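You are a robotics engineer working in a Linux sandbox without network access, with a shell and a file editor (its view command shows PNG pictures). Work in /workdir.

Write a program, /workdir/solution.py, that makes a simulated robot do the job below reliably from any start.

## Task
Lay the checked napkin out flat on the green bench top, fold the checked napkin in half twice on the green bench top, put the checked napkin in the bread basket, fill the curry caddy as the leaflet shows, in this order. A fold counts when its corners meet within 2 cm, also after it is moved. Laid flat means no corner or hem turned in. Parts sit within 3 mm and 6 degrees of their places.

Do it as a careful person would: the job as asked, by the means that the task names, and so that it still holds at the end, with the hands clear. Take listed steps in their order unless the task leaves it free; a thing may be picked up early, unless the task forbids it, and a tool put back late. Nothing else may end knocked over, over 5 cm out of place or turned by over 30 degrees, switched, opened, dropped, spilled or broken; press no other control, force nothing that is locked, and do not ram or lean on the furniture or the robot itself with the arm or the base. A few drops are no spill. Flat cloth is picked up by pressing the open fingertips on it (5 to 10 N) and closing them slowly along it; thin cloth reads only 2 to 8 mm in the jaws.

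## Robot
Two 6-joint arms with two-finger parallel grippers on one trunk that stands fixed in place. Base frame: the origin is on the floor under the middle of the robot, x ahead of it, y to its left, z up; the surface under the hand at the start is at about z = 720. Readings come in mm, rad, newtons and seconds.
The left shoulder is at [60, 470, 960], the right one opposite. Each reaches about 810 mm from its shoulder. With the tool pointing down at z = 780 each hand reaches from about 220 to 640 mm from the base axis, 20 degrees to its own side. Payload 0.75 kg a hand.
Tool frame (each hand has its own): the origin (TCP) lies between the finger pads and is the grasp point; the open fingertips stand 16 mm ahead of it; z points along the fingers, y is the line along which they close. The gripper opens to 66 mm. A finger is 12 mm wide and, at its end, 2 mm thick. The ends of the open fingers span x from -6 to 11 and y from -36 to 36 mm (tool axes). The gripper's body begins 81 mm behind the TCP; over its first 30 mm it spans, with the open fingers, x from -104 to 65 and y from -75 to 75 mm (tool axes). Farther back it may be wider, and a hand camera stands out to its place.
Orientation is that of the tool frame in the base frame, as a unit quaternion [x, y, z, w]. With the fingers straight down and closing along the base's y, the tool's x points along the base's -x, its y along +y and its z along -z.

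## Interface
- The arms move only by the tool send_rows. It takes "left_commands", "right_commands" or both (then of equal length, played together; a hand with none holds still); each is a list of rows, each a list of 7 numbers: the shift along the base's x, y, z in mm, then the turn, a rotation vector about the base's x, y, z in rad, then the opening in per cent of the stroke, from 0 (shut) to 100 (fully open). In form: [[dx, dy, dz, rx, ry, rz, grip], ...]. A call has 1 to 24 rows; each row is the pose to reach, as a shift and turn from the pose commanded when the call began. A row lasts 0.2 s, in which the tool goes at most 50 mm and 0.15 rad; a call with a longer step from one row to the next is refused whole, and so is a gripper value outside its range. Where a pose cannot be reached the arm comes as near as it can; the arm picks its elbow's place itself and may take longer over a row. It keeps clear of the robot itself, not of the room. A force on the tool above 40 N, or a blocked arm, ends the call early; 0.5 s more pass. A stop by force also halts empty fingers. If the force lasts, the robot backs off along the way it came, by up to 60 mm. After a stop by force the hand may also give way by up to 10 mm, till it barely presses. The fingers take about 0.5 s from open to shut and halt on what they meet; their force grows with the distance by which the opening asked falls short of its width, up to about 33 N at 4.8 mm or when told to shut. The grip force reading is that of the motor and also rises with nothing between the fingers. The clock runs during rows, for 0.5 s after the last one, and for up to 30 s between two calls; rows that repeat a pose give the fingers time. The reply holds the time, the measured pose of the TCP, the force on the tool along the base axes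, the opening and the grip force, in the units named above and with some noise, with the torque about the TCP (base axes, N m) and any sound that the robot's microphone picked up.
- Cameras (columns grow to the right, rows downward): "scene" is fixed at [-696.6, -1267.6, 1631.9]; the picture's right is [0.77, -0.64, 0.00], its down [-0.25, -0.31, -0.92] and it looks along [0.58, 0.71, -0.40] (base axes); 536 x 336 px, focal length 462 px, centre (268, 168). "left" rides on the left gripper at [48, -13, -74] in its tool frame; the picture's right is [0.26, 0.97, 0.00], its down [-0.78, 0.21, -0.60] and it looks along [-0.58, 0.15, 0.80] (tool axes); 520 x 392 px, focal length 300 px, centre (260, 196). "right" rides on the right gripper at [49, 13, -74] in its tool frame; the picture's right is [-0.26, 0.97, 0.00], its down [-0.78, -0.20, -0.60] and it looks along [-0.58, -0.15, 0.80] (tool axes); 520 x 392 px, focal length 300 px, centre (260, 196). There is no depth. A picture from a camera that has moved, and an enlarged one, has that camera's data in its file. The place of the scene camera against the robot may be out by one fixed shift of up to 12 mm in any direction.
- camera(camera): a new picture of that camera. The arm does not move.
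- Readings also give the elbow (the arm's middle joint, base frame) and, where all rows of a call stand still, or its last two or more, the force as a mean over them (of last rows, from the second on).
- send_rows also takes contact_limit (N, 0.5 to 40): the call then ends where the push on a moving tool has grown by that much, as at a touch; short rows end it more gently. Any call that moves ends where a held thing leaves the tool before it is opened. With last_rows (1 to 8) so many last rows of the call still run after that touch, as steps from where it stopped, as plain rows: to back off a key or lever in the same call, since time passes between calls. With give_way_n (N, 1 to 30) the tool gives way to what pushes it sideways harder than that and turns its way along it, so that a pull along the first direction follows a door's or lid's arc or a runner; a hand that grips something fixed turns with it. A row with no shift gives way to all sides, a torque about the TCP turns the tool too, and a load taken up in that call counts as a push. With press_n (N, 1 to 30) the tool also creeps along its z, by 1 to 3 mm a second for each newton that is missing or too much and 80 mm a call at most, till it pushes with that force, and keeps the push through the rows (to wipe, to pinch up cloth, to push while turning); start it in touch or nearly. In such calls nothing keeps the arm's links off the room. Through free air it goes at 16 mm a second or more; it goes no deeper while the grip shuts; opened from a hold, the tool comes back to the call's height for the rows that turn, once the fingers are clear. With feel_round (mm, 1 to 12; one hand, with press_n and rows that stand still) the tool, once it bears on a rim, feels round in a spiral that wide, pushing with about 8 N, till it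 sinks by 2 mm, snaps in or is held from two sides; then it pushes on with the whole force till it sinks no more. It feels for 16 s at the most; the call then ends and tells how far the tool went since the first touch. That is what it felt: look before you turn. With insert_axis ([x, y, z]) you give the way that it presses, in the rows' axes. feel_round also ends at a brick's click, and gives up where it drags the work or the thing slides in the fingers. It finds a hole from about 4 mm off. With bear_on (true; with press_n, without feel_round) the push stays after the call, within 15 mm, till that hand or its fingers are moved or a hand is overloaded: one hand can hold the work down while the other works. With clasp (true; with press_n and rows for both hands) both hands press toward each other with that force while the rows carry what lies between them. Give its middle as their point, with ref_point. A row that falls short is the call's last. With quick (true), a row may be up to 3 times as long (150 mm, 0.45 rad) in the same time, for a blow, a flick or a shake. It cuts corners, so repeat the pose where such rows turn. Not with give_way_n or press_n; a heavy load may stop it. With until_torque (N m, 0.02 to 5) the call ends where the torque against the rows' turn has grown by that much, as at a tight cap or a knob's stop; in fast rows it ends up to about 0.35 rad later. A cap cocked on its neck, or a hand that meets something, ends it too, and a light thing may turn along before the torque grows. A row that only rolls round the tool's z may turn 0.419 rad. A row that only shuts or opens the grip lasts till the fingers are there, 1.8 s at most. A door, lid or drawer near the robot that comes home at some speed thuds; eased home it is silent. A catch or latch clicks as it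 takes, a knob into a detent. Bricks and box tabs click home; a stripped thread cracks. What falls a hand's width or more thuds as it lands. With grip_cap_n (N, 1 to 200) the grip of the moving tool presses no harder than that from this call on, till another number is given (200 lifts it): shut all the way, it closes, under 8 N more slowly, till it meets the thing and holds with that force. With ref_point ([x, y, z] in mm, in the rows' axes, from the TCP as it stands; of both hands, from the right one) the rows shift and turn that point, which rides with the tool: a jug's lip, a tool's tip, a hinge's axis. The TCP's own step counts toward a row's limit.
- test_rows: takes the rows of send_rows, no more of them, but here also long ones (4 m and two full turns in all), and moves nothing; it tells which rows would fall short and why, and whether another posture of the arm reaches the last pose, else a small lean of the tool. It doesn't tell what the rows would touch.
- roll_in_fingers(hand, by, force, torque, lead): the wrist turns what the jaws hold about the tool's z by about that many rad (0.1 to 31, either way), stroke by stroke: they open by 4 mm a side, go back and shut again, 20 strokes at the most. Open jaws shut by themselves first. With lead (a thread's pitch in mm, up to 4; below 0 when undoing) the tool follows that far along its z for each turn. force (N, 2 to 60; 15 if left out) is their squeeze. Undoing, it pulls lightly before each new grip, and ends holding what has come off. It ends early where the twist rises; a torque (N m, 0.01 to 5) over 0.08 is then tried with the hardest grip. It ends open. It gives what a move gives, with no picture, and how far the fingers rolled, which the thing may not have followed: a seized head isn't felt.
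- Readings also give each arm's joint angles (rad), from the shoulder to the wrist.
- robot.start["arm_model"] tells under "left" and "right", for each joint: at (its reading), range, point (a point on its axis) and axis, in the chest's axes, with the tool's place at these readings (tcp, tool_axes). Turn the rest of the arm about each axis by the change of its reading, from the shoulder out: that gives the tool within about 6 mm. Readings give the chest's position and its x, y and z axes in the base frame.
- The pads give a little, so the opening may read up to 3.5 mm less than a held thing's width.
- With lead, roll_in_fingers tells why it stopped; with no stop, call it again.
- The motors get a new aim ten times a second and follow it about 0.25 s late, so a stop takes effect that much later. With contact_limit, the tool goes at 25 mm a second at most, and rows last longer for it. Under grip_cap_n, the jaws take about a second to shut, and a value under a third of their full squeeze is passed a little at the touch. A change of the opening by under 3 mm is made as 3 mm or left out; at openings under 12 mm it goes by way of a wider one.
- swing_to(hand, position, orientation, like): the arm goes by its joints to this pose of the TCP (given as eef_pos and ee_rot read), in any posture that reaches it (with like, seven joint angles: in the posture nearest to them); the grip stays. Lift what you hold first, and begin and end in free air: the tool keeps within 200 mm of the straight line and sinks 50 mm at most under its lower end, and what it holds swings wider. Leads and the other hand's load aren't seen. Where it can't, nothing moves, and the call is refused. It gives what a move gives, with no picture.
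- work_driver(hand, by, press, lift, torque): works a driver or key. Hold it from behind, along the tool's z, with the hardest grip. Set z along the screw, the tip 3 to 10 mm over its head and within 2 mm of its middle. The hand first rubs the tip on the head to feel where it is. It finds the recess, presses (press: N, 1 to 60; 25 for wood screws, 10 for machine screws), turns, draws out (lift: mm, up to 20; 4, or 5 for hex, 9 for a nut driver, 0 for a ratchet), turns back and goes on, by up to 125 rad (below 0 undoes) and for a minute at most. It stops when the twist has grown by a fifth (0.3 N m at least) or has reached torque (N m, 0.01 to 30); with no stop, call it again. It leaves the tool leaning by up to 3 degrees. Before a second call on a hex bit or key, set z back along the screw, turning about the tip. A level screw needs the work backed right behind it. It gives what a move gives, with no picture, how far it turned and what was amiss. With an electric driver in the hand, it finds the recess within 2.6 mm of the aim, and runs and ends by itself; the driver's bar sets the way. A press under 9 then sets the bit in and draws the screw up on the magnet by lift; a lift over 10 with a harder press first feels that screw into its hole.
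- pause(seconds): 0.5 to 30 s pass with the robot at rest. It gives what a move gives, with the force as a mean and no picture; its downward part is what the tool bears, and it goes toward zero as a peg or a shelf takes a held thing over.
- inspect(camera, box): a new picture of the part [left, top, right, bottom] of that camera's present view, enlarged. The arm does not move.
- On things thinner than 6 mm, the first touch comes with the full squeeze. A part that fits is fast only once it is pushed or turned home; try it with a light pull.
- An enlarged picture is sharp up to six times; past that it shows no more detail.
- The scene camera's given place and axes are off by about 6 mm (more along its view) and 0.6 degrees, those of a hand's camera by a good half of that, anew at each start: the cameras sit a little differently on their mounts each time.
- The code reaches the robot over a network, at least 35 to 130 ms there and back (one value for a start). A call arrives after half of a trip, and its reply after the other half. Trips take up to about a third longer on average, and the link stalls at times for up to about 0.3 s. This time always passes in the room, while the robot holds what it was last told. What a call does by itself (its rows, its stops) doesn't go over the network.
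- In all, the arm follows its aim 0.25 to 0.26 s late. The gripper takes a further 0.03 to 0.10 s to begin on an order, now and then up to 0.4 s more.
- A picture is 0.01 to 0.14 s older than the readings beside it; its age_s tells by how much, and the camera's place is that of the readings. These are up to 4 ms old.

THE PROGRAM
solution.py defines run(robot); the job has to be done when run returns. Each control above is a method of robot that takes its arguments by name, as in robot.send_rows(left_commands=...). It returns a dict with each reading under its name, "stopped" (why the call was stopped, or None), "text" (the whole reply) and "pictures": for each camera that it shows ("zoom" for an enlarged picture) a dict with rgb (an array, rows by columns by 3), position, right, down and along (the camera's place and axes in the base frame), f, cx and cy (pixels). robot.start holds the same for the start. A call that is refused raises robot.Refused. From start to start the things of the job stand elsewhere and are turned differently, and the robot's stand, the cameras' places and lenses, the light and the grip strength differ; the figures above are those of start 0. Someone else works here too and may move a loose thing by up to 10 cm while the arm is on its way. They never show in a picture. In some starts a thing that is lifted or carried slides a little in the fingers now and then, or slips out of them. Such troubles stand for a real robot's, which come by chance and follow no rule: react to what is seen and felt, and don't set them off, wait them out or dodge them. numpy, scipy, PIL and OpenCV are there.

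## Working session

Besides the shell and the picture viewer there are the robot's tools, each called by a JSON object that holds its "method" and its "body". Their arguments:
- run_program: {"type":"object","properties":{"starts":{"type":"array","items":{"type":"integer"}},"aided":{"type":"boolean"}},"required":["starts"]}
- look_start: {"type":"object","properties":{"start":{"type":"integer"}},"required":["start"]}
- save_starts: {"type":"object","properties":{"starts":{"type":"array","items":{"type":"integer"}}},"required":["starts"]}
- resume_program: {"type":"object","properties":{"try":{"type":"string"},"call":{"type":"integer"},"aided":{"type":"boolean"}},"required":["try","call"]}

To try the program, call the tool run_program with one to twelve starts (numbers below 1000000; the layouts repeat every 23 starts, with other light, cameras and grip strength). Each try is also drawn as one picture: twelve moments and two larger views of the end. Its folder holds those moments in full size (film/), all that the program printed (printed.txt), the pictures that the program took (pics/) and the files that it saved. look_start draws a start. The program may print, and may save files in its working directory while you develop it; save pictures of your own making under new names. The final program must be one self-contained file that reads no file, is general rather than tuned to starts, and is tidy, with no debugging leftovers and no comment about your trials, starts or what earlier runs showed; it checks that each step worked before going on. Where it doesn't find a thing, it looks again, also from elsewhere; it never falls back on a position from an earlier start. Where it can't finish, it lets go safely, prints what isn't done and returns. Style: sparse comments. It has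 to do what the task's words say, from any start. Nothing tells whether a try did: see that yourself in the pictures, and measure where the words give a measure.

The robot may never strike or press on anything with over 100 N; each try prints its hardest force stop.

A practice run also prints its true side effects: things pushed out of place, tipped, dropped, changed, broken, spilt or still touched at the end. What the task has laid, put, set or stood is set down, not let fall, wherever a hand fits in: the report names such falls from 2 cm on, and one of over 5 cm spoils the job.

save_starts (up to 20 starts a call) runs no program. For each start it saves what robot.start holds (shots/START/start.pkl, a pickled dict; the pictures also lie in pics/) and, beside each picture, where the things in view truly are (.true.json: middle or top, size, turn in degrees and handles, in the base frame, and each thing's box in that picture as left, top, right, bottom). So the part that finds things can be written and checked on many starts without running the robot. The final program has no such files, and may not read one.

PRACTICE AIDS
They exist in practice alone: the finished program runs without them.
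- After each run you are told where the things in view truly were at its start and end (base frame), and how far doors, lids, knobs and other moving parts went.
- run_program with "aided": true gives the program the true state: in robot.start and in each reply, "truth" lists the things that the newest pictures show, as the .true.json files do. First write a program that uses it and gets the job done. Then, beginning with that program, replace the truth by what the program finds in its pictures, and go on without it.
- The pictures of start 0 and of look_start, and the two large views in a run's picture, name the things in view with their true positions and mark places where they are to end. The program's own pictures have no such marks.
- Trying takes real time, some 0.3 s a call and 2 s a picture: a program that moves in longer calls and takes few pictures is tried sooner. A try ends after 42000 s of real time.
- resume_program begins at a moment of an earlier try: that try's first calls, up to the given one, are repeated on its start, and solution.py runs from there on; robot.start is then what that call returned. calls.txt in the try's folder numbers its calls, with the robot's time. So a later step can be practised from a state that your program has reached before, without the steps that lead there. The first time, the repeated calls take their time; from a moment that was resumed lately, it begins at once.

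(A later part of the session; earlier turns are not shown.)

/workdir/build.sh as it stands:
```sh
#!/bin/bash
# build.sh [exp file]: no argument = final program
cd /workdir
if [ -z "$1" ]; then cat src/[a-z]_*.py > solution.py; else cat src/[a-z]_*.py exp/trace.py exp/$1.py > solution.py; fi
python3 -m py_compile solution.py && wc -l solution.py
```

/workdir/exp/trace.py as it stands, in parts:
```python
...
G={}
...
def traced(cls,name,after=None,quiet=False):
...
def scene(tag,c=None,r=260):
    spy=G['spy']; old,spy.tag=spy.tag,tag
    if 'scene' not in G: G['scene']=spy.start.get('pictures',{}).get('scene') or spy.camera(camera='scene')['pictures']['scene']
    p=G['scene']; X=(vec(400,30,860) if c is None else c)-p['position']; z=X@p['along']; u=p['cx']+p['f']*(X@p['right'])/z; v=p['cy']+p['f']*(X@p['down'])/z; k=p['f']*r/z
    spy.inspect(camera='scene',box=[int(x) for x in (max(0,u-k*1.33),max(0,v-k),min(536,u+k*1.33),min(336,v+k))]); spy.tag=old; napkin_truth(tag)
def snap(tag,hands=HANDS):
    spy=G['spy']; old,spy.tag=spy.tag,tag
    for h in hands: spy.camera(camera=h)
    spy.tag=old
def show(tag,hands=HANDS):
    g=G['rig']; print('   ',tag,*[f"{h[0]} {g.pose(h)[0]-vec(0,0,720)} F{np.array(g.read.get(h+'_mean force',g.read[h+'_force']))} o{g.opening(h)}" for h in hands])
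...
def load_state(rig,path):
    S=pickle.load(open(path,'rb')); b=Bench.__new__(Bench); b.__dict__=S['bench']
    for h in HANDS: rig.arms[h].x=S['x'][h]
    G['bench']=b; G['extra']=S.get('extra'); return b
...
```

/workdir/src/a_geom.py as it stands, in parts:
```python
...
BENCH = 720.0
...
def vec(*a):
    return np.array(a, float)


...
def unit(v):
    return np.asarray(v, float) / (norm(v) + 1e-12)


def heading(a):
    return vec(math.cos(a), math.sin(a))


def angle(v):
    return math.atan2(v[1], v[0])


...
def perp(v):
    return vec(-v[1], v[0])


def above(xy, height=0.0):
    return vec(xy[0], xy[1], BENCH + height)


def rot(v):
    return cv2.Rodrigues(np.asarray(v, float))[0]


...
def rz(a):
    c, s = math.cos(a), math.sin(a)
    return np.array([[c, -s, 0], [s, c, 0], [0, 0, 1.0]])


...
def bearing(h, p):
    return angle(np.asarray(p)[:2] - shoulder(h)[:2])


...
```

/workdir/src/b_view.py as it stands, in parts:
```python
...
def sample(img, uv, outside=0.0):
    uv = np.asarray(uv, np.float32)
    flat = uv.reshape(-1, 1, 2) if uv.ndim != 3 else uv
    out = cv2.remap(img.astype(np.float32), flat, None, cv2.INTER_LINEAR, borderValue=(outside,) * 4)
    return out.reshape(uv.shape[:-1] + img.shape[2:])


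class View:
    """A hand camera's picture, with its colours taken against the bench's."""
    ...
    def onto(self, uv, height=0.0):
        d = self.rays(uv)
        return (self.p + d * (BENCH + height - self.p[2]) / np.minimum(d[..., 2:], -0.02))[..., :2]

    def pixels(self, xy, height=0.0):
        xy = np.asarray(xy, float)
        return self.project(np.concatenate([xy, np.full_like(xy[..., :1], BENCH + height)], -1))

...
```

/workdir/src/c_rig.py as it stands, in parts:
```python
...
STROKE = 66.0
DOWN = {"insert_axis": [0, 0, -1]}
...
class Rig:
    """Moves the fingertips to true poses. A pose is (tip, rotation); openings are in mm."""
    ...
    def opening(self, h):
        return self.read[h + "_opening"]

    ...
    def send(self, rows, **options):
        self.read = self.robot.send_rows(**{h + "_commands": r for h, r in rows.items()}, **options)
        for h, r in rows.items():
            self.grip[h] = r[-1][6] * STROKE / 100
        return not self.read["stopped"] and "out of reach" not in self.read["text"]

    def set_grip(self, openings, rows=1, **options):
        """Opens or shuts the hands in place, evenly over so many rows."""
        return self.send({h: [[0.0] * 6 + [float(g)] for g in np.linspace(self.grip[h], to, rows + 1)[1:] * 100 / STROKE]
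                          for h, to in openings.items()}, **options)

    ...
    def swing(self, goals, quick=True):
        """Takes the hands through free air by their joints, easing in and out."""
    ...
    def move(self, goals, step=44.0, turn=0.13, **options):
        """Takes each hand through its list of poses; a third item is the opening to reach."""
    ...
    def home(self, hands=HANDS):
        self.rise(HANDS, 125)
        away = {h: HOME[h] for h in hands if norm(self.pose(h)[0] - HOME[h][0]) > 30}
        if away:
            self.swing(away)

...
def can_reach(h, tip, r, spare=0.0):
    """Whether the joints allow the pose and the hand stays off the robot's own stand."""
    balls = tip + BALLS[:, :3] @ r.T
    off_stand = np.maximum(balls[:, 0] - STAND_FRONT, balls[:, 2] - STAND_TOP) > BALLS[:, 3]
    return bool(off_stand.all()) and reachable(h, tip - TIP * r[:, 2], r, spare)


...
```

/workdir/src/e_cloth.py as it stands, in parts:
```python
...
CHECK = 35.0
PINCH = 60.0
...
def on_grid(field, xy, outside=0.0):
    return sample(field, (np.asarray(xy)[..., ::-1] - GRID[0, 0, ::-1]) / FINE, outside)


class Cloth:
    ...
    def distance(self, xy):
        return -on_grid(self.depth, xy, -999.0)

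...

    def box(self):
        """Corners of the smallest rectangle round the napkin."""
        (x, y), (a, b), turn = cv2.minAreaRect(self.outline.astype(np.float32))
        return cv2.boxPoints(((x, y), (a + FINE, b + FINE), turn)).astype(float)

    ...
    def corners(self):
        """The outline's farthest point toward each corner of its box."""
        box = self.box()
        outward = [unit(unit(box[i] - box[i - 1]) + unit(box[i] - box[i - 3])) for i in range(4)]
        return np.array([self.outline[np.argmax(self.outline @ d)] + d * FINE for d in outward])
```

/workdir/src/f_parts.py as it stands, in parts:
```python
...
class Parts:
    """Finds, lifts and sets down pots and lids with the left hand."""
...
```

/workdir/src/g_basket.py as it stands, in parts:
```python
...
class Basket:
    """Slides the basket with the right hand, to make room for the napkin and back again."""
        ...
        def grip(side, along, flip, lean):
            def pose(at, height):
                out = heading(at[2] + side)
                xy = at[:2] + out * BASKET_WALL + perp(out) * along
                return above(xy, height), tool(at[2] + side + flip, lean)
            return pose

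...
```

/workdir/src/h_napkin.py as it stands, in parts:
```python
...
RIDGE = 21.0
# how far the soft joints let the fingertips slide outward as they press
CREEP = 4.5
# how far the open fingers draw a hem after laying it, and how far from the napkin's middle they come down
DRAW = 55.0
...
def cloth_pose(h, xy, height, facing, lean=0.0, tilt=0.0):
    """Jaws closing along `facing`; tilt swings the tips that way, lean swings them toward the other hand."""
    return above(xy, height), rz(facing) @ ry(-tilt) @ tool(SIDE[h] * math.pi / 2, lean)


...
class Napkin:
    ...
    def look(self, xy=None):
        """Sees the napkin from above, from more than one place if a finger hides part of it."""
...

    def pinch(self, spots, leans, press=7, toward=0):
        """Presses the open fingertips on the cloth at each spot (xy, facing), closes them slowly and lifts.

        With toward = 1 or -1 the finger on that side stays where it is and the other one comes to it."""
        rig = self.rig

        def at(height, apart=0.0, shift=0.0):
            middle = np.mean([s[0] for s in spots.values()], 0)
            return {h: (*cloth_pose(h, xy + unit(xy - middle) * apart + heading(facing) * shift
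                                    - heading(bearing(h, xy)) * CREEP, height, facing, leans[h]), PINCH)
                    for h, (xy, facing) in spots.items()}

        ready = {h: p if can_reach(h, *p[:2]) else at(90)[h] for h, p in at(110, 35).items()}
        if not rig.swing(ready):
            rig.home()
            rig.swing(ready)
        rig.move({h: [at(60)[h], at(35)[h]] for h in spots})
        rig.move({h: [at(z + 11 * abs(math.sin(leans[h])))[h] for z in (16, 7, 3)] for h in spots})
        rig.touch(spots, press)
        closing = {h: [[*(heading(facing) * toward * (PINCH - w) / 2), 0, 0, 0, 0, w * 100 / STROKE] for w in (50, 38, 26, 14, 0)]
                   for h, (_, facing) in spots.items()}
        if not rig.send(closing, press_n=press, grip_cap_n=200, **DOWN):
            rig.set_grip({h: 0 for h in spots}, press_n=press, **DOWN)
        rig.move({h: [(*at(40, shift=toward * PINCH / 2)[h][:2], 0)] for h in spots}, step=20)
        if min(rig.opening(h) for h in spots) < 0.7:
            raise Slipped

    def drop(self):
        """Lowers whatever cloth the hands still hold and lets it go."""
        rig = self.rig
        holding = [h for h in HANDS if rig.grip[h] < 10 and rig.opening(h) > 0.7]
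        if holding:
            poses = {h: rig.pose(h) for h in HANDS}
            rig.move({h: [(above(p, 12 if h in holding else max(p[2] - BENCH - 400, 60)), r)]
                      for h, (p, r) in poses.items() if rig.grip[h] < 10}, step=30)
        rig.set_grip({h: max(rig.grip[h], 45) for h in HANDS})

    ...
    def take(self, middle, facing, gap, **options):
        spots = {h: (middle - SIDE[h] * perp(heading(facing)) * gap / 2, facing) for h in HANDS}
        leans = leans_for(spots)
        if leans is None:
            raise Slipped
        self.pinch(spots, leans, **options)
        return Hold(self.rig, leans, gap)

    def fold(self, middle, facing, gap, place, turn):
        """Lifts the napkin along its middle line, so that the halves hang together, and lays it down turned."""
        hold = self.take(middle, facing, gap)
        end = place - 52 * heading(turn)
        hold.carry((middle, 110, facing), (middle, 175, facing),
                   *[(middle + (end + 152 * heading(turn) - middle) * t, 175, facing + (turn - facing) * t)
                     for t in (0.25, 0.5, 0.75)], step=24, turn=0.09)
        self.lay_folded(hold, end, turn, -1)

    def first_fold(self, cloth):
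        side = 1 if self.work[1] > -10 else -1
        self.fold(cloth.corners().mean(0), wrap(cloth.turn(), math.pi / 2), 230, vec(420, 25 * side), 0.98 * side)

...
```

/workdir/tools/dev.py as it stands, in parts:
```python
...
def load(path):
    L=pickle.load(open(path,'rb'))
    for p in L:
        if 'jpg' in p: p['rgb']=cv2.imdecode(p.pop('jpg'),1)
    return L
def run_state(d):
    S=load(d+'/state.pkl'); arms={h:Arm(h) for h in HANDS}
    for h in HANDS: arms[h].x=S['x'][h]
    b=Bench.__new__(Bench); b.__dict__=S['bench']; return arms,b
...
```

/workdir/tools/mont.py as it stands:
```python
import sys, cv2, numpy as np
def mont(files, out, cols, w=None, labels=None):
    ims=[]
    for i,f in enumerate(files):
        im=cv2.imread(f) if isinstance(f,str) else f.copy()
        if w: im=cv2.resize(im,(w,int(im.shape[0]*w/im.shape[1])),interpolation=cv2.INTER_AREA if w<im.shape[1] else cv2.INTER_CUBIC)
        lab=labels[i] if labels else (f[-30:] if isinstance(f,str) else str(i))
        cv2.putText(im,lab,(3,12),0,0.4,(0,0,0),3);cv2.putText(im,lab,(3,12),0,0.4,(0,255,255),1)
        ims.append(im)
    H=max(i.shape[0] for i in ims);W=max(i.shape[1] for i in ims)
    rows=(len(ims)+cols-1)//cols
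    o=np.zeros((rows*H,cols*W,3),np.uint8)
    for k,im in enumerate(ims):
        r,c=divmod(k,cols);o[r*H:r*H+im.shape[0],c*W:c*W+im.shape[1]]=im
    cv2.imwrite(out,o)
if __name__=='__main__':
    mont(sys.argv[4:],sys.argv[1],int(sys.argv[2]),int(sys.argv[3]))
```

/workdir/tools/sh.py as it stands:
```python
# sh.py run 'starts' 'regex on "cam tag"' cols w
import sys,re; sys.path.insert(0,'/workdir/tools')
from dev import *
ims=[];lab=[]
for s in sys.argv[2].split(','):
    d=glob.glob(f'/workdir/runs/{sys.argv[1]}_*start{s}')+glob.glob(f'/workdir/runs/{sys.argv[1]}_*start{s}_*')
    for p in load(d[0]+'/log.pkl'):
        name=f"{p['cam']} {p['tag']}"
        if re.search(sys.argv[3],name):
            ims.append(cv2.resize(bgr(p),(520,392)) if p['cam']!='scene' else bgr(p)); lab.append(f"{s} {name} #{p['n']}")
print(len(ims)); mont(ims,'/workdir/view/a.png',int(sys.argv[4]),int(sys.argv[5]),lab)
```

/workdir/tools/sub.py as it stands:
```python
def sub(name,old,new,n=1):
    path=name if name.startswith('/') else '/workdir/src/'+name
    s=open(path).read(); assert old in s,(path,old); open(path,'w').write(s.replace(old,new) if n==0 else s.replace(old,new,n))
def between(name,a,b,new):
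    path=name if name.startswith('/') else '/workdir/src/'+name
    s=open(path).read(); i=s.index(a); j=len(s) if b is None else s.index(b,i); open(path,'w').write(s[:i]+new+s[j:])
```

{"method": "resume_program", "body": {"try": "014_start8", "call": 37, "aided": true}}

```text
start 8: the program ran to its end; ended at 79 s after 14 calls; force stops 0; side effects: roti napkin is still touched; picture: runs/021_start8/film.png
truly, at the start (base frame, mm): checked napkin middle [462.0, 57.0, 739.0], its own corners [[354.0, 78.0, 721.0], [396.0, -33.0, 725.0], [544.0, -14.0, 721.0], [531.0, 199.0, 721.0]], 28% lying open; green bench top top [590.0, 63.0, 720.0], turned -90.0 degrees; roti basket top [385.0, -232.0, 724.0], turned -89.0 degrees; curry caddy middle [571.0, 323.0, 732.0], turned 23.0 degrees; yellow dhal pot middle [394.0, 492.0, 741.0], turned 61.0 degrees; red curry pot middle [409.0, 266.0, 741.0], turned -93.0 degrees; red pot lid middle [306.0, 451.0, 732.0], turned 118.0 degrees; green chutney pot middle [590.0, 476.0, 741.0], turned -163.0 degrees; green pot lid middle [320.0, 309.0, 732.0], turned 76.0 degrees; bread basket middle [385.0, -232.0, 737.0], turned -89.0 degrees
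truly, at the end (base frame, mm): checked napkin middle [436.0, 44.0, 724.0], its own corners [[615.0, -100.0, 727.0], [289.0, -122.0, 721.0], [286.0, 206.0, 728.0], [552.0, 216.0, 739.0]], 89% lying open; green bench top top [590.0, 63.0, 720.0], turned -90.0 degrees; roti basket top [385.0, -242.0, 724.0], turned -92.0 degrees; curry caddy middle [571.0, 323.0, 732.0], turned 23.0 degrees; yellow dhal pot middle [394.0, 492.0, 741.0], turned 61.0 degrees; yellow pot lid middle [327.0, 208.0, 732.0], turned -109.0 degrees; red curry pot middle [409.0, 266.0, 741.0], turned -93.0 degrees; red pot lid middle [306.0, 451.0, 732.0], turned 118.0 degrees; green chutney pot middle [590.0, 476.0, 741.0], turned -163.0 degrees; green pot lid middle [320.0, 309.0, 732.0], turned 76.0 degrees; bread basket middle [385.0, -242.0, 737.0], turned -92.0 degrees; leaflet middle [811.0, 355.0, 853.0], turned -88.0 degrees
EXCEPTION
```

```bash
cd /workdir; cut -c1-260 runs/021_start8/log.txt | tail -30; python3 tools/sh.py 021 8 '.' 4 400
```

```text
 look #0-5 t=65 () -> Cloth(0.97)
NAP look #5 [[572, -135, 6], [261, -122, 1], [259, 207, 1], [577, 185, 19]] 0.95 top 19.0 sides [311, 329, 319, 320] diag 463 440
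     seen [[265, -119], [577, -137], [591, 187], [265, 207]] box [337.1 338.9] gaps [23.5 10.3 11.2  6.3]
    touch l [424.7 160.9   3.9] F[-3.9  2.9  7.4] o59.9 r [429.2 -71.9   1. ] F[-4.3 -4.   6.8] o59.8
 pinch #5-12 t=79 ({left:([424.3 158.5] 0.01) right:([425.7 -71.5] 0.01)} {left:0.05 right:-0.00}) -> EXC
    up l [414.2 166.7  28.4] F[ 3.  -2.6 -2.1] o1.8 r [417.5 -80.3  24.2] F[ 4.8  4.  -2.3] o0.0
NAP up #14 [[615, -100, 7], [289, -122, 1], [286, 206, 8], [552, 216, 19]] 0.89 top 42.0 sides [326, 328, 266, 322] diag 449 428
Traceback (most recent call last):
  File "solution.py", line 1633, in run
    try: body(rig)
         ~~~~^^^^^
  File "solution.py", line 1660, in body
    nap.fold(m,angle(n),230,vec(420,25),.98)
    ~~~~~~~~^^^^^^^^^^^^^^^^^^^^^^^^^^^^^^^^
  File "solution.py", line 1485, in fold
    hold = self.take(middle, facing, gap)
  File "solution.py", line 1480, in take
    self.pinch(spots, leans, **options)
    ~~~~~~~~~~^^^^^^^^^^^^^^^^^^^^^^^^^
  File "solution.py", line 1599, in w
    try: r=f(self,*a,**k); return r
           ~^^^^^^^^^^^^^
  File "solution.py", line 1337, in pinch
    raise Slipped
<run_path>.Slipped
END t=79 real 186
4
```

View /workdir/view/a.png

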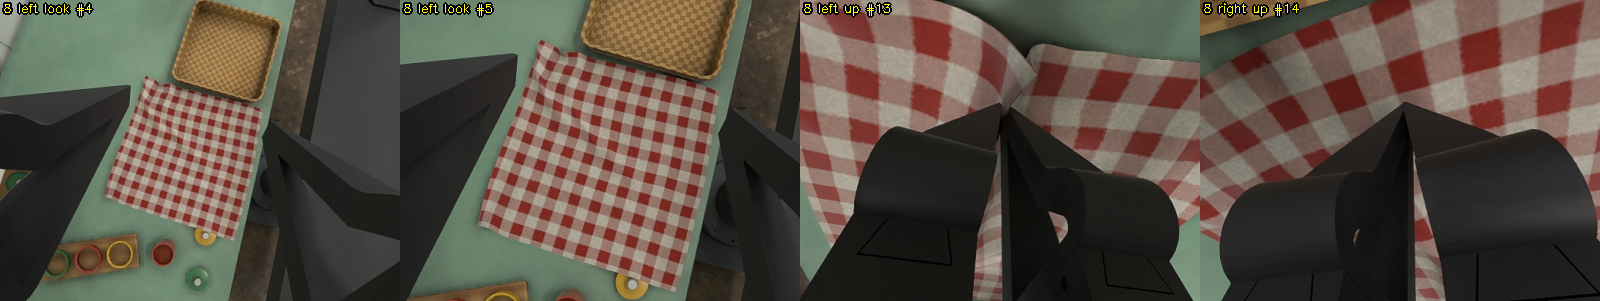

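```bash
cd /workdir && python3 - <<'E'
import re,glob,numpy as np
for d in sorted(glob.glob('runs/019_*')+glob.glob('runs/020_*')):
    L=open(d+'/log.txt').read().split('\n'); out=[]
    for i,l in enumerate(L):
        if l.startswith('    up '):
            t=[x for x in L[max(0,i-5):i] if x.startswith('    touch')]
            if not t: continue
            o=re.findall(r'([lr]) \[[^]]*\] F\[[^]]*\] o([\d.]+)',l); z=re.findall(r'[lr] \[[^]]* ([-\d.]+) *\] F',t[-1])
            out.append('/'.join(f'{h}{v}({zz})' for (h,v),zz in zip(o,z)))
    print(d[5:],' '.join(out))
E
```

```text
019_start0 l3.4(-0.5) l2.2(0.7)/r3.1(3.7) l2.2(-4.5)/r2.5(1.) l2.2(-6.1)/r1.9(2.1) l1.9(-4.5)/r1.9(3.4) l1.9(-2.9)/r8.4(1.3)
019_start1 l2.0(0.2)/r4.0(8.3) l1.5(-0.2)/r2.0(3.1) l1.8(0.6)/r2.2(2.2) l1.8(3.7)/r2.2(2.) l2.4(3.8)/r2.0(7.)
019_start10 l2.7(2.)/r4.6(6.5) l1.8(1.9)/r6.1(5.2) l1.9(0.2)/r10.7(5.3) l1.9(1.1)/r1.9(2.5) l1.9(-0.6)/r10.5(3.3)
019_start11 l11.0(0.1)/r4.6(7.6) l1.8(2.2)/r1.9(6.3) l1.7(-1.3)/r1.8(1.5) l2.2(1.4)/r8.8(3.1) l7.7(-2.6)/r2.0(2.4)
019_start2 
019_start3 l1.9(5.4)/r1.9(5.2) l1.9(3.6)/r2.7(4.3) l2.3(3.6)/r3.4(4.7) l2.7(5.7)/r2.3(0.3) l2.3(2.1)/r1.9(3.3)
019_start4 
019_start5 l2.2(-2.8)/r9.0(6.5) l0.0(-5.1)/r10.6(6.1) l2.2(-2.3)/r4.5(3.5) l2.5(-4.5)/r4.5(5.7) l3.1(-5.8)/r2.8(2.9) l2.0(-5.6)/r1.7(2.6)
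019_start6 l2.0(3.9)/r7.5(4.9) l10.5(2.2)/r1.7(3.1) l10.0(1.4)/r2.2(1.4) l1.9(1.7)/r1.9(0.7) l1.9(1.4)/r2.0(1.4)
019_start7 
019_start8 l2.9(4.5)/r2.8(7.4) l10.6(3.8)/r1.8(1.4) l2.0(2.9)/r11.1(1.4) l10.4(4.2)/r1.8(4.2) l2.1(3.1)/r2.0(1.4)
019_start9 
020_start12 l2.2(5.)/r3.2(9.2) l2.2(7.6)/r3.5(7.4) l3.2(6.5)/r8.5(5.) l3.4(3.4)/r2.0(5.8) l2.4(3.9)/r2.0(6.1) l2.0(4.1)/r2.0(3.5) l1.8(3.8)/r1.8(3.6) r1.7(4.6) r2.0(5.)
020_start13 l3.5(2.8)/r3.4(4.8) l1.9(3.7)/r2.5(4.1) l2.2(3.9)/r2.4(5.7) l3.2(0.8)/r2.0(3.3) l1.9(0.7)/r1.8(3.)
020_start14 l2.6(0.7)/r2.3(6.3) l0.0(3.9)/r3.8(6.9) l2.3(4.6)/r2.3(7.9) l2.0(2.5)/r1.7(2.3) l2.3(2.)/r9.3(3.9) l1.7(2.5)/r7.8(1.8)
020_start15 l2.2(1.2)/r2.9(7.9) l2.2(3.1)/r3.1(8.9) l2.0(2.2)/r2.2(7.3) l2.0(0.6)/r2.0(5.5) l2.0(-0.1)/r9.2(4.5)
020_start16 l2.9(7.2) l2.5(8.3)/r2.9(8.3) l2.9(6.3)/r3.6(6.7) l3.2(4.6)/r2.5(2.6) l3.6(5.7)/r2.2(6.5)
020_start17 l0.0(-2.2)/r2.7(10.2) l1.6(-2.2)/r2.0(4.) l2.3(-2.7)/r1.6(5.5) l0.0(-2.9)/r2.3(5.3) l1.6(-3.6)/r1.6(2.1) l2.0(-1.1)/r2.0(2.)
020_start18 l2.3(0.9) l1.8(2.1)/r0.0(6.1) l1.6(4.)/r2.3(6.9) l1.6(3.)/r6.5(1.7) l2.5(-0.1)/r2.2(4.1) l2.0(-0.4)/r2.0(2.)
020_start19 l1.9(3.6)/r1.8(4.2) l4.5(4.8)/r2.1(4.4) l2.2(5.3)/r3.4(4.) l1.9(2.3)/r1.8(4.1) l1.9(1.6)/r1.9(0.4)
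020_start20 l7.8(2.3)/r2.3(6.2) l2.9(4.4)/r2.6(6.1) l2.0(3.3)/r4.1(5.1) l2.0(0.6)/r2.0(1.8) l2.0(1.1)/r9.6(1.5)
020_start21 l9.9(-5.3)/r3.3(8.3) l1.7(-2.6)/r6.3(5.4) l0.0(-1.9)/r2.0(2.1) l2.0(-2.5)/r1.7(6.8) l1.7(-2.)/r1.7(2.)
020_start22 l6.9(3.1)/r2.3(4.6) l0.0(2.9)/r2.1(4.5) l1.8(4.9)/r2.3(6.1) l1.8(1.6)/r2.1(1.6) l1.8(-0.2)/r2.1(1.8)
020_start3 l3.0(3.4)/r3.4(4.4) l2.7(3.3)/r3.0(4.) l0.0(2.3)/r9.1(0.7) l1.9(3.)/r9.1(0.6) l1.9(1.)/r1.9(0.8)
```

```bash
cd /workdir && cat > tools/weave.py <<'E'
import sys; sys.path.insert(0,'/workdir/tools')
from dev import *
def weave_fit(v,centre,half=(45,45),facing=0.,height=1.):
    """fit camera tilt+height so that the pattern is square; returns rotation correction (rad, base axes), dz, yaw, phases, quality"""
    dye=1-np.exp(-v.a); ok=v.free>.99
    uv=np.dstack(np.meshgrid(np.arange(4,516,4.),np.arange(4,388,4.))).reshape(-1,2)
    xy=v.onto(uv,height); d=(xy-centre)@rz(facing)[:2,:2]
    keep=(abs(d)<half).all(1)&(sample(v.free,uv)>.99); uv=uv[keep]; y=sample(cv2.GaussianBlur(dye,(0,0),2),uv); y=(y-y.mean())/y.std()
    rays=v.rays(uv)
    def res(x):
        d=rays@rot([x[0],x[1],0]).T; P=v.p[:2]+d[:,:2]*((BENCH+height-v.p[2]-x[2])/d[:,2:])
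        P=(P-P.mean(0))@rz(facing+x[3])[:2,:2]*2*math.pi/34.74
        A=np.c_[np.cos(P),np.sin(P),np.ones(len(P))]
        c=np.linalg.lstsq(A,y,rcond=None)[0]; ph=np.arctan2(c[2:4],c[:2]); S=np.tanh(2.5*np.cos(P-ph))
        A=np.c_[S,S[:,0]*S[:,1],np.ones(len(P))]; return A@np.linalg.lstsq(A,y,rcond=None)[0]-y
    f=min((least_squares(res,[0,0,0,a],x_scale=[.01,.01,1,.01],diff_step=None) for a in (-.15,0,.15)),key=lambda f:f.cost)
    return np.degrees(f.x[:2]),f.x[2],f.x[3],1-2*f.cost/len(y),len(y)
if __name__=='__main__':
    arms,b=run_state('/workdir/runs/020_start12'); L=load('/workdir/runs/020_start12/log.pkl')
    for p in L:
        if p['tag']=='near' or p['n']==189:
            v=View(arms[p['cam']],p); c={193:(380,90),194:(380,-40),213:(394,14),189:(380,20)}[p['n']]
            print(p['n'],p['cam'],weave_fit(v,vec(*c),(70,70) if p['n']!=189 else (110,120)),v.p)
    arms,b=run_state('/workdir/runs/021_start8'); L=load('/workdir/runs/021_start8/log.pkl')
    v=View(arms['right'],L[-1]); print(weave_fit(v,vec(430,-60),(60,45),.1))
    v=View(arms['left'],L[1]); print(weave_fit(v,vec(380,50),(100,130),0))
E
python3 tools/weave.py
```

```text
189 left (array([-0.57, -1.84]), np.float64(-8.212479626018256), np.float64(0.01184172920726731), np.float64(0.9589719346806054), 2225) [ 406.66   55.17 1320.24]
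193 left (array([-0.66, -1.78]), np.float64(-2.9815562710401977), np.float64(0.00924613987231303), np.float64(0.8130091927059515), 3477) [370.61 189.82 853.21]
194 right (array([0.65, 1.28]), np.float64(-4.114931059925942), np.float64(0.015096491189071725), np.float64(0.8241098377591354), 2942) [ 377.45 -153.46  844.76]
213 right (array([0.01, 1.93]), np.float64(-0.03175306008653068), np.float64(-0.049794255001975776), np.float64(0.9020945525276725), 4208) [343.89  25.22 845.5 ]
(array([-1.61, -1.36]), np.float64(2.6860050474773), np.float64(-0.039402524703371584), np.float64(0.9673552179393917), 1854)
(array([-5.93,  1.12]), np.float64(-9.105093444363465), np.float64(-0.014393155100648869), np.float64(0.82802538360288), 2131)
```

```bash
cd /workdir && python3 - <<'E'
import sys; sys.path.insert(0,'/workdir/tools')
from sub import *
sub('h_napkin.py',"""        rig.move({h: [(*at(40, shift=toward * PINCH / 2)[h][:2], 0)] for h in spots}, step=20)
""","""        rig.send({h: [[*(heading(bearing(h, spots[h][0])) * CREEP * t), 48 * t, 0, 0, 0, 0] for t in (0.3, 0.65, 1)] for h in spots})
""")
sub('h_napkin.py',"press=7, toward=0","press=12, toward=0")
E
./build.sh t5 && FLAT=1 python3 tools/mock.py 8; cut -c1-200 /tmp/mock_start8/log.txt | head -9
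```

```text
1662 solution.py
 look #0-3 t=2 () -> Cloth(0.29)
NAP look #3 [[590, -128, 1], [269, -121, 1], [270, 207, 1], [584, 189, 1]] 0.28 top 64.0 sides [321, 328, 314, 317] diag 463 441
     seen [[356, 80], [404, -38], [594, 136], [538, 200]] box [183.6 265.3] gaps [29.5 56.8 79.9 19.4]
    touch l [438.  163.    3.3] F[0 0 0] o60.0 r [433.7 -74.3  -2.2] F[0 0 0] o60.0
 pinch #3-10 t=12 ({left:([434.8 157.5] -0.00) right:([434.1 -72.5] -0.00)} {left:0.05 right:-0.00}) -> None
    up l [441.  160.1  51.3] F[0 0 0] o2.0 r [437.2 -71.1  45.7] F[0 0 0] o2.0
NAP up #12 [[590, -128, 1], [269, -121, 1], [270, 207, 1], [584, 189, 1]] 0.28 top 64.0 sides [321, 328, 314, 317] diag 463 441
NAP hang2 #14 [[590, -128, 1], [269, -121, 1], [270, 207, 1], [584, 189, 1]] 0.28 top 64.0 sides [321, 328, 314, 317] diag 463 441
 lay_folded #16-20 t=23 (_ [391.  -18.2] 0.98 -1) -> NoneEXCEPTION
mock time 25.6
```

{"method": "resume_program", "body": {"try": "014_start8", "call": 37, "aided": true}}

```text
start 8: the program ran to its end; ended at 137 s after 50 calls; force stops 0; side effects: none; picture: runs/022_start8/film.png
truly, at the start (base frame, mm): checked napkin middle [462.0, 57.0, 739.0], its own corners [[354.0, 78.0, 721.0], [396.0, -33.0, 725.0], [544.0, -14.0, 721.0], [531.0, 199.0, 721.0]], 28% lying open; green bench top top [590.0, 63.0, 720.0], turned -90.0 degrees; roti basket top [385.0, -232.0, 724.0], turned -89.0 degrees; curry caddy middle [571.0, 323.0, 732.0], turned 23.0 degrees; yellow dhal pot middle [394.0, 492.0, 741.0], turned 61.0 degrees; red curry pot middle [409.0, 266.0, 741.0], turned -93.0 degrees; red pot lid middle [306.0, 451.0, 732.0], turned 118.0 degrees; green chutney pot middle [590.0, 476.0, 741.0], turned -163.0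 degrees; green pot lid middle [320.0, 309.0, 732.0], turned 76.0 degrees; bread basket middle [385.0, -232.0, 737.0], turned -89.0 degrees
truly, at the end (base frame, mm): checked napkin middle [390.0, -7.0, 728.0], its own corners [[461.0, 104.0, 726.0], [487.0, -77.0, 723.0], [381.0, -29.0, 721.0], [442.0, 127.0, 721.0]], 32% lying open; green bench top top [590.0, 63.0, 720.0], turned -90.0 degrees; roti basket top [385.0, -242.0, 724.0], turned -92.0 degrees; curry caddy middle [571.0, 323.0, 732.0], turned 23.0 degrees; yellow dhal pot middle [394.0, 492.0, 741.0], turned 61.0 degrees; yellow pot lid middle [327.0, 208.0, 732.0], turned -109.0 degrees; red curry pot middle [409.0, 266.0, 741.0], turned -93.0 degrees; red pot lid middle [306.0, 451.0, 732.0], turned 118.0 degrees; green chutney pot middle [590.0, 476.0, 741.0], turned -163.0 degrees; green pot lid middle [320.0, 309.0, 732.0], turned 76.0 degrees; bread basket middle [385.0, -242.0, 737.0], turned -92.0 degrees
```

```bash
cd /workdir; cut -c1-260 runs/022_start8/log.txt | tail -40; python3 tools/sh.py 022 8 '.' 4 400
```

```text
 look #0-5 t=64 () -> Cloth(0.97)
NAP look #5 [[572, -135, 6], [261, -122, 1], [259, 207, 1], [577, 185, 19]] 0.95 top 19.0 sides [311, 329, 319, 320] diag 463 440
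     seen [[265, -119], [577, -135], [591, 185], [265, 207]] box [337.3 338.8] gaps [23.9 12.2 12.5  6.4]
    touch l [426.6 158.1   3.8] F[-4.2  3.6 12.2] o60.2 r [431.3 -70.9   1.2] F[-4.5 -4.3 10. ] o59.9
 pinch #5-12 t=83 ({left:([424.3 158.5] 0.01) right:([425.7 -71.5] 0.01)} {left:0.05 right:-0.00}) -> None
    up l [421.7 161.   30.7] F[-0.9 -0.2 -1.9] o1.7 r [427.1 -76.   19.2] F[ 0.2  0.1 -2.5] o1.7
NAP up #14 [[569, -133, 7], [283, -122, 1], [296, 205, 5], [562, 188, 19]] 0.82 top 43.0 sides [286, 327, 266, 321] diag 434 417
NAP hang2 #17 [[602, -17, 34], [546, -35, 25], [350, 210, 51], [399, 218, 26]] 0.12 top 196.0 sides [59, 314, 55, 310] diag 339 292
 lay_folded #19-23 t=97 (_ [391.  -18.2] 0.98 -1) -> None
 look #23-29 t=102 () -> Cloth(0.53)
NAP look #29 [[620, -9, 3], [598, 3, 1], [323, 182, 5], [363, 190, 18]] 0.51 top 20.0 sides [25, 328, 42, 325] diag 353 300
     seen [[256, 62], [526, -120], [626, -6], [368, 194]] box [184.  356.3] gaps [14.4 22.3 26.5 30.9]
BASE 29
    touch l [478.9  84.5   7.4] F[-5.3  4.2 10.5] o60.2 r [413.3 -12.3   5.8] F[-3.3 -4.   9.2] o60.1
  pinch #29-36 t=116 ({left:([477.9  82. ] -0.60) right:([410.1 -17. ] -0.60)} {left:0.45 right:0.45}) -> None
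    up l [474.2  88.5  21.6] F[-0.3 -1.3 -2. ] o2.0 r [411.7 -18.4  22.7] F[ 2.4  3.3 -3. ] o7.1
NAP up #38 [[595, 28, 6], [585, 4, 1], [318, 170, 4], [378, 177, 20]] 0.46 top 41.0 sides [26, 314, 62, 263] diag 311 270
NAP hang2 #40 [[507, 102, 40], [491, -44, 1], [411, -27, 4], [486, 118, 52]] 0.13 top 202.0 sides [151, 81, 170, 29] diag 164 169
  lay_folded #42-46 t=132 (_ [338.  30.] 0.00 -1) -> None
 second_fold #29-46 t=132 (Cloth(0.53)) -> None
 look #46-50 t=136 () -> Cloth(0.33)
NAP look #50 [[461, 104, 6], [487, -77, 3], [381, -29, 1], [442, 127, 1]] 0.32 top 42.0 sides [182, 116, 167, 30] diag 155 208
     seen [[298, 113], [319, -64], [492, -77], [445, 130]] box [183.2 268.7] gaps [19.3 86.1 45.1 20.6]
END t=136 real 1010
19
```

View /workdir/view/a.png

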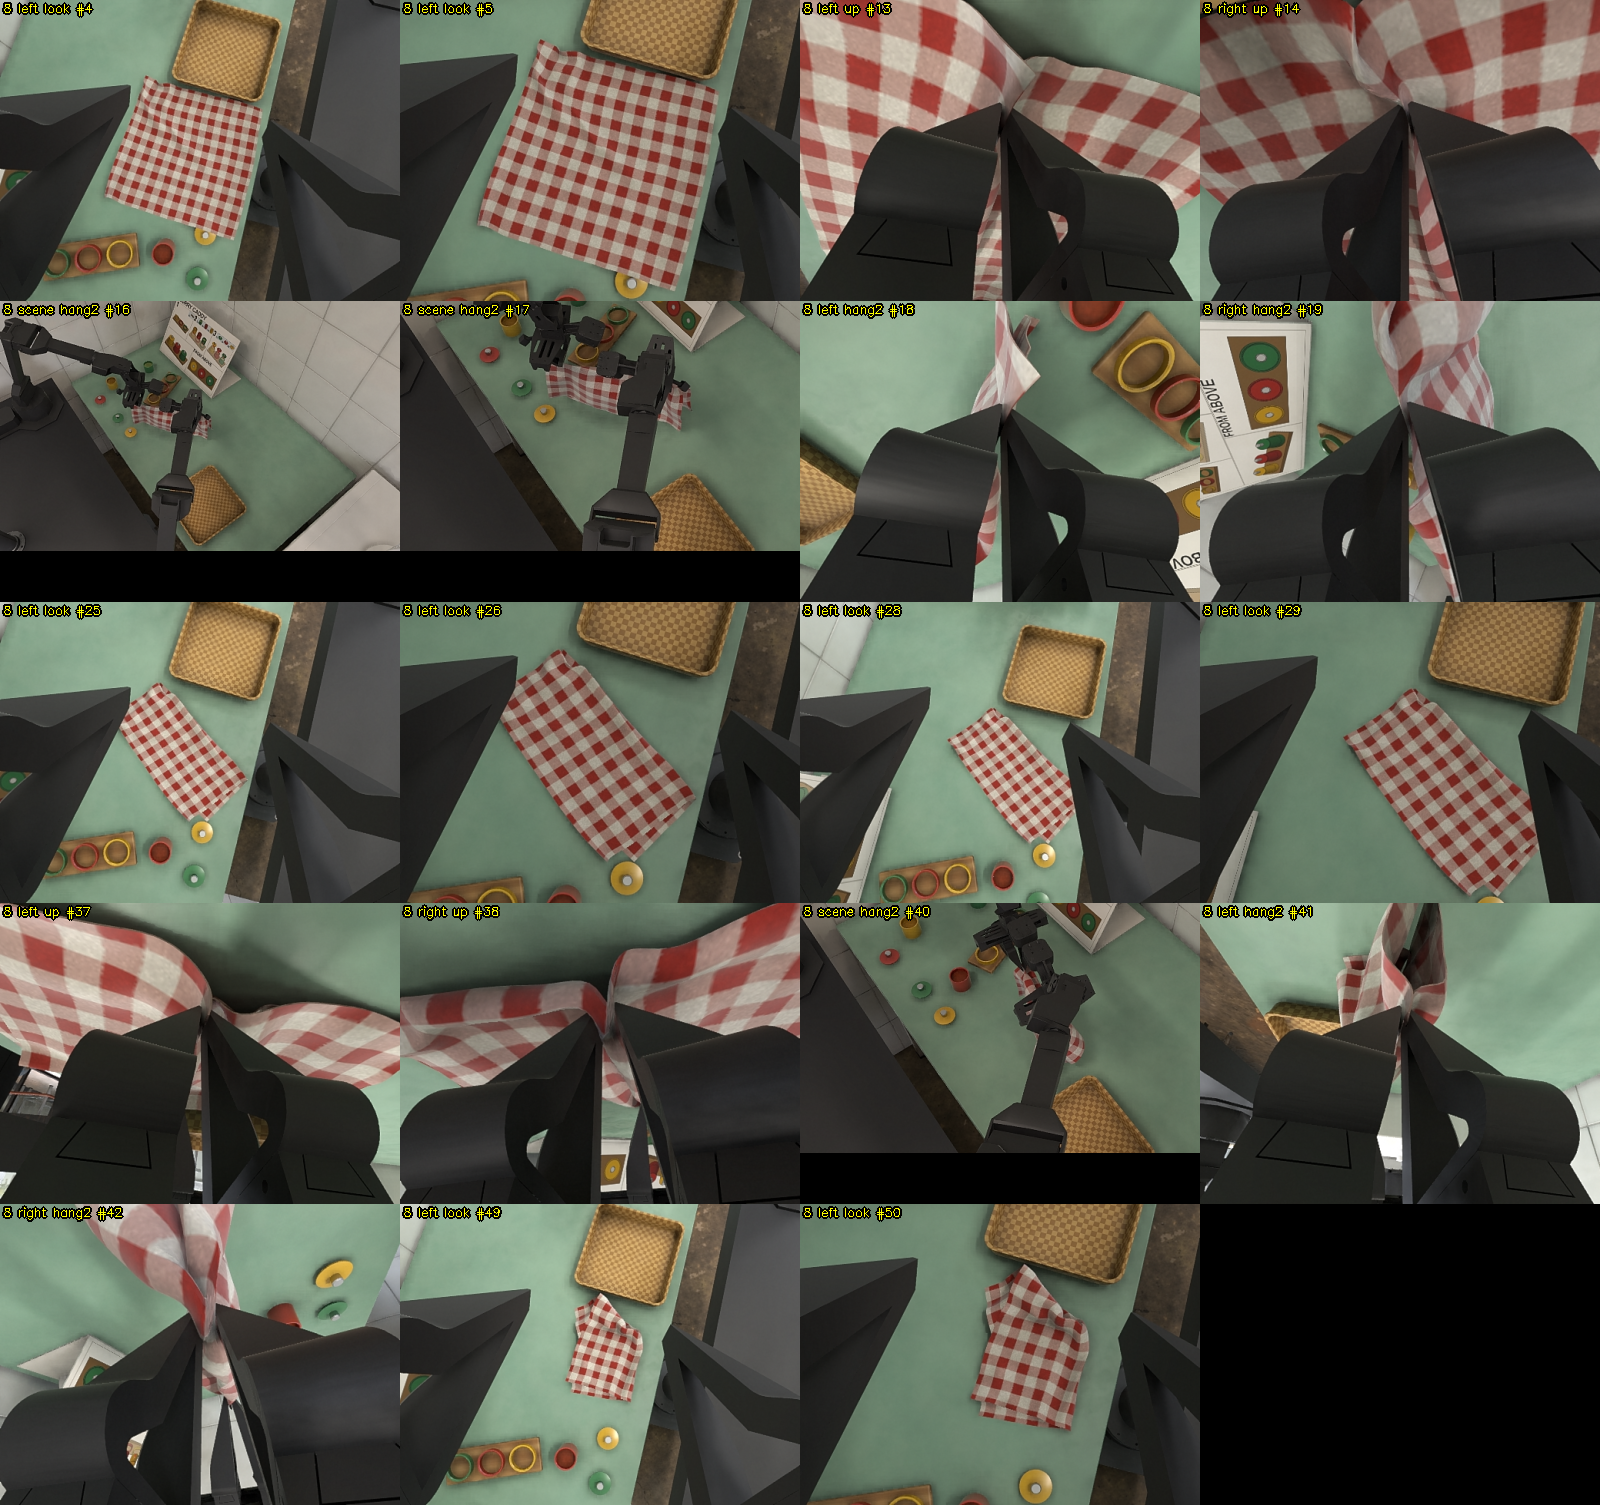

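```bash
cd /workdir
python3 - <<'E'
import sys; sys.path.insert(0,'/workdir/tools')
from sub import *
sub('e_cloth.py','''    def box(self):''','''    def weave_shift(self, view, xy, facing):
        """How far the checks round xy lie, in a close picture, from where they were seen from above."""
        axes = rz(facing)[:2, :2]
        local = np.dstack(np.meshgrid(*[np.arange(-44, 45, 2.0)] * 2)).reshape(-1, 2)
        points = xy + local @ axes.T
        uv = view.pixels(points, 2)
        keep = (sample(view.free, uv) > 0.99) & (self.distance(points) < -8)
        if keep.sum() < 250:
            return np.zeros(2)
        phase = local[keep] * 2 * math.pi / CHECK
        dyes = np.c_[1 - np.exp(-sample(view.a, uv)), on_grid(self.dye, points)][keep]
        fit = np.linalg.lstsq(np.c_[np.cos(phase), np.sin(phase), np.ones(len(phase))], dyes, rcond=None)[0]
        waves = fit[:2] + 1j * fit[2:4]
        return axes @ np.angle(waves[:, 0] / waves[:, 1]) * CHECK / (2 * math.pi)

    def box(self):''')
between('h_napkin.py','    def pinch(self','    def drop(self)','''    def approach(self, spots, leans, cloth=None, opening=PINCH):
        """Brings the open fingertips down on each spot (xy, facing); on a flat cloth they aim by its checks."""
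        rig = self.rig

        def at(height, apart=0.0):
            middle = np.mean([s[0] for s in spots.values()], 0)
            return {h: (*cloth_pose(h, xy + unit(xy - middle) * apart, height + 11 * abs(math.sin(leans[h])), facing, leans[h]),
                        opening) for h, (xy, facing) in spots.items()}

        ready = {h: p if can_reach(h, *p[:2]) else at(90)[h] for h, p in at(110, 35).items()}
        if not rig.swing(ready):
            rig.home()
            rig.swing(ready)
        rig.move({h: [at(60)[h], at(35)[h]] for h in spots})
        if cloth:
            spots = {h: (xy + cloth.weave_shift(rig.look(h), xy, facing), facing) for h, (xy, facing) in spots.items()}
            rig.move({h: [at(24)[h]] for h in spots})
        rig.move({h: [at(z)[h] for z in (16, 7, 3)] for h in spots})

    def gather(self, spots, press=12, toward=0):
        """Presses the fingertips on the cloth and closes them slowly.

        With toward = 1 or -1 the finger on that side stays where it is and the other one comes to it."""
        rig = self.rig
        rig.touch(spots, press)
        closing = {h: [[*(heading(facing) * toward * (rig.grip[h] - w) / 2), 0, 0, 0, 0, w * 100 / STROKE]
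                       for w in (*np.linspace(rig.grip[h], 14, 5)[1:], 0)] for h, (_, facing) in spots.items()}
        if not rig.send(closing, press_n=press, grip_cap_n=200, **DOWN):
            rig.set_grip({h: 0 for h in spots}, press_n=press, **DOWN)

    def lift_off(self, hands, height=55):
        rig = self.rig
        rig.send({h: [[0, 0, height * t, 0, 0, 0, rig.grip[h] * 100 / STROKE] for t in (0.35, 0.7, 1)] for h in hands})

    def pinch(self, spots, leans, cloth=None, toward=0):
        self.approach(spots, leans, cloth)
        self.gather(spots, toward=toward)
        self.lift_off(spots)
        if min(self.rig.opening(h) for h in spots) < 0.7:
            raise Slipped

''')
sub('h_napkin.py','''    def fold(self, middle, facing, gap, place, turn):''','''    def fold(self, cloth, middle, facing, gap, place, turn):''')
sub('h_napkin.py','hold = self.take(middle, facing, gap)','hold = self.take(middle, facing, gap, cloth=cloth)')
sub('h_napkin.py','self.fold(cloth.corners()','self.fold(cloth, cloth.corners()',0)
sub('h_napkin.py',"# how far the soft joints let the fingertips slide outward as they press\nCREEP = 4.5\n","")
E
cat >> exp/trace.py <<'E'
traced(Cloth,'weave_shift')
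def true_corners():
    return np.array([t['own_corners'] for t in G['spy'].truth if 'own_corners' in t][0],float)[:,:2]
E
cat > exp/t5.py <<'E'
_lay=Napkin.lay_folded
def lay(self,hold,*a):
    scene('hang2'); _lay(self,hold,*a)
Napkin.lay_folded=lay
_touch=Rig.touch
def touch(self,hands,*a):
    show('before',hands); _touch(self,hands,*a); snap('touch',hands)
Rig.touch=touch
def body(rig):
    bench=load_state(rig,'/workdir/runs/019_start8/state.pkl')
    parts=Parts(rig,bench); basket=Basket(rig,bench); nap=Napkin(rig,bench,parts,basket)
    cloth=nap.look(); C=true_corners(); near=sorted(sorted(C,key=lambda c:c[0])[:2],key=lambda c:-c[1])
    n=-perp(unit(near[0]-near[1])); m=(near[0]+near[1])/2+167*n
    nap.fold(cloth,m,angle(n),240,vec(420,25),.98)
    cloth=nap.look(); print('BASE',G['spy'].n)
E
./build.sh t5 && FLAT=1 python3 tools/mock.py 8; cut -c1-200 /tmp/mock_start8/log.txt | head -19
```

```text
1693 solution.py
 look #0-3 t=2 () -> Cloth(0.29)
NAP look #3 [[590, -128, 1], [269, -121, 1], [270, 207, 1], [584, 189, 1]] 0.28 top 64.0 sides [321, 328, 314, 317] diag 463 441
     seen [[356, 80], [404, -38], [594, 136], [538, 200]] box [183.6 265.3] gaps [29.5 56.8 79.9 19.4]
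  weave_shift #7-7 t=7 (_ [436.9 162.5] -0.00) -> [0. 0.]
  weave_shift #8-8 t=7 (_ [436.1 -77.5] -0.00) -> [0. 0.]
    before l [433.7 158.    3.2] F[0 0 0] o60.0 r [435.3 -76.9   3. ] F[0 0 0] o60.0
    touch l [433.7 158.    3. ] F[0 0 0] o60.0 r [435.3 -76.9  -2.3] F[0 0 0] o60.0
 pinch #3-15 t=13 ({left:([436.9 162.5] -0.00) right:([436.1 -77.5] -0.00)} {left:-0.00 right:-0.00}) -> None
    up l [433.2 157.9  58. ] F[0 0 0] o2.0 r [435.7 -77.   52.6] F[0 0 0] o2.0
NAP up #17 [[590, -128, 1], [269, -121, 1], [270, 207, 1], [584, 189, 1]] 0.28 top 64.0 sides [321, 328, 314, 317] diag 463 441
NAP hang2 #19 [[590, -128, 1], [269, -121, 1], [270, 207, 1], [584, 189, 1]] 0.28 top 64.0 sides [321, 328, 314, 317] diag 463 441
 lay_folded #19-23 t=24 (_ [391.  -18.2] 0.98 -1) -> None
 look #23-26 t=26 () -> Cloth(0.29)
NAP look #26 [[280, 200, 1], [280, -100, 1], [580, -100, 1], [580, 200, 1]] 0.28 top 64.0 sides [300, 300, 300, 300] diag 424 424
     seen [[356, 78], [406, -38], [594, 134], [538, 200]] box [182.3 265.7] gaps [30.3 57.5 80.1 19.7]
BASE 26
END t=26 real 1mock time 26.3
```

{"method": "resume_program", "body": {"try": "014_start8", "call": 37, "aided": true}}

```text
start 8: the program ran to its end; ended at 108 s after 38 calls; force stops 0; side effects: none; picture: runs/023_start8/film.png
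truly, at the start (base frame, mm): checked napkin middle [462.0, 57.0, 739.0], its own corners [[354.0, 78.0, 721.0], [396.0, -33.0, 725.0], [544.0, -14.0, 721.0], [531.0, 199.0, 721.0]], 28% lying open; green bench top top [590.0, 63.0, 720.0], turned -90.0 degrees; roti basket top [385.0, -232.0, 724.0], turned -89.0 degrees; curry caddy middle [571.0, 323.0, 732.0], turned 23.0 degrees; yellow dhal pot middle [394.0, 492.0, 741.0], turned 61.0 degrees; red curry pot middle [409.0, 266.0, 741.0], turned -93.0 degrees; red pot lid middle [306.0, 451.0, 732.0], turned 118.0 degrees; green chutney pot middle [590.0, 476.0, 741.0], turned -163.0 degrees; green pot lid middle [320.0, 309.0, 732.0], turned 76.0 degrees; bread basket middle [385.0, -232.0, 737.0], turned -89.0 degrees
truly, at the end (base frame, mm): checked napkin middle [424.0, 28.0, 723.0], its own corners [[609.0, -15.0, 725.0], [592.0, 16.0, 721.0], [298.0, 168.0, 721.0], [344.0, 181.0, 738.0]], 51% lying open; green bench top top [590.0, 63.0, 720.0], turned -90.0 degrees; roti basket top [385.0, -242.0, 724.0], turned -92.0 degrees; curry caddy middle [571.0, 323.0, 732.0], turned 23.0 degrees; yellow dhal pot middle [394.0, 492.0, 741.0], turned 61.0 degrees; yellow pot lid middle [327.0, 208.0, 732.0], turned -109.0 degrees; red curry pot middle [409.0, 266.0, 741.0], turned -93.0 degrees; red pot lid middle [306.0, 451.0, 732.0], turned 118.0 degrees; green chutney pot middle [590.0, 476.0, 741.0], turned -163.0 degrees; green pot lid middle [320.0, 309.0, 732.0], turned 76.0 degrees; bread basket middle [385.0, -242.0, 737.0], turned -92.0 degrees
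```

```bash
cd /workdir; cut -c1-260 runs/023_start8/log.txt | tail -40; python3 tools/sh.py 023 8 'touch|pinch|hang2|look' 4 330
```

```text
 look #0-5 t=64 () -> Cloth(0.97)
NAP look #5 [[572, -135, 6], [261, -122, 1], [259, 207, 1], [577, 185, 19]] 0.95 top 19.0 sides [311, 329, 319, 320] diag 463 440
     seen [[265, -119], [577, -137], [591, 185], [265, 207]] box [337.4 338.5] gaps [24.6 10.8 11.7  6.2]
  weave_shift #9-9 t=71 (_ [426.3 163.5] 0.01) -> [-0.9 -0.3]
  weave_shift #10-10 t=71 (_ [427.7 -76.5] 0.01) -> [-1.3 -5.1]
    before l [424.4 161.1   4.1] F[-3.2  2.8  1.2] o60.1 r [425.2 -77.6   5.5] F[-0.6 -0.4  1.9] o59.6
    touch l [428.9 157.5   3.6] F[-4.3  3.5 11.9] o60.1 r [426.4 -75.8   0.8] F[-2.9 -3.5 10.9] o59.9
 pinch #5-17 t=85 ({left:([426.3 163.5] 0.01) right:([427.7 -76.5] 0.01)} {left:-0.00 right:-0.00}) -> None
    up l [423.  161.   36.7] F[ 3.3 -2.9 -3. ] o1.8 r [419.4 -79.7  29.4] F[ 2.4  2.2 -2.8] o1.8
NAP up #19 [[538, -141, 5], [275, -114, 1], [300, 206, 18], [546, 186, 20]] 0.78 top 51.0 sides [264, 321, 246, 327] diag 420 404
NAP hang2 #22 [[570, -43, 45], [552, -30, 19], [325, 202, 64], [379, 213, 40]] 0.13 top 196.0 sides [34, 327, 60, 319] diag 347 299
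 lay_folded #22-26 t=98 (_ [391.  -18.2] 0.98 -1) -> None
 look #26-38 t=107 () -> Cloth(0.52)
NAP look #38 [[609, -15, 5], [592, 16, 1], [298, 168, 1], [344, 181, 18]] 0.51 top 26.0 sides [35, 330, 50, 329] diag 360 298
     seen [[250, 62], [524, -122], [616, -14], [348, 186]] box [175.  360.7] gaps [20.6 22.4 19.7 29.2]
BASE 38
END t=107 real 608
16
```

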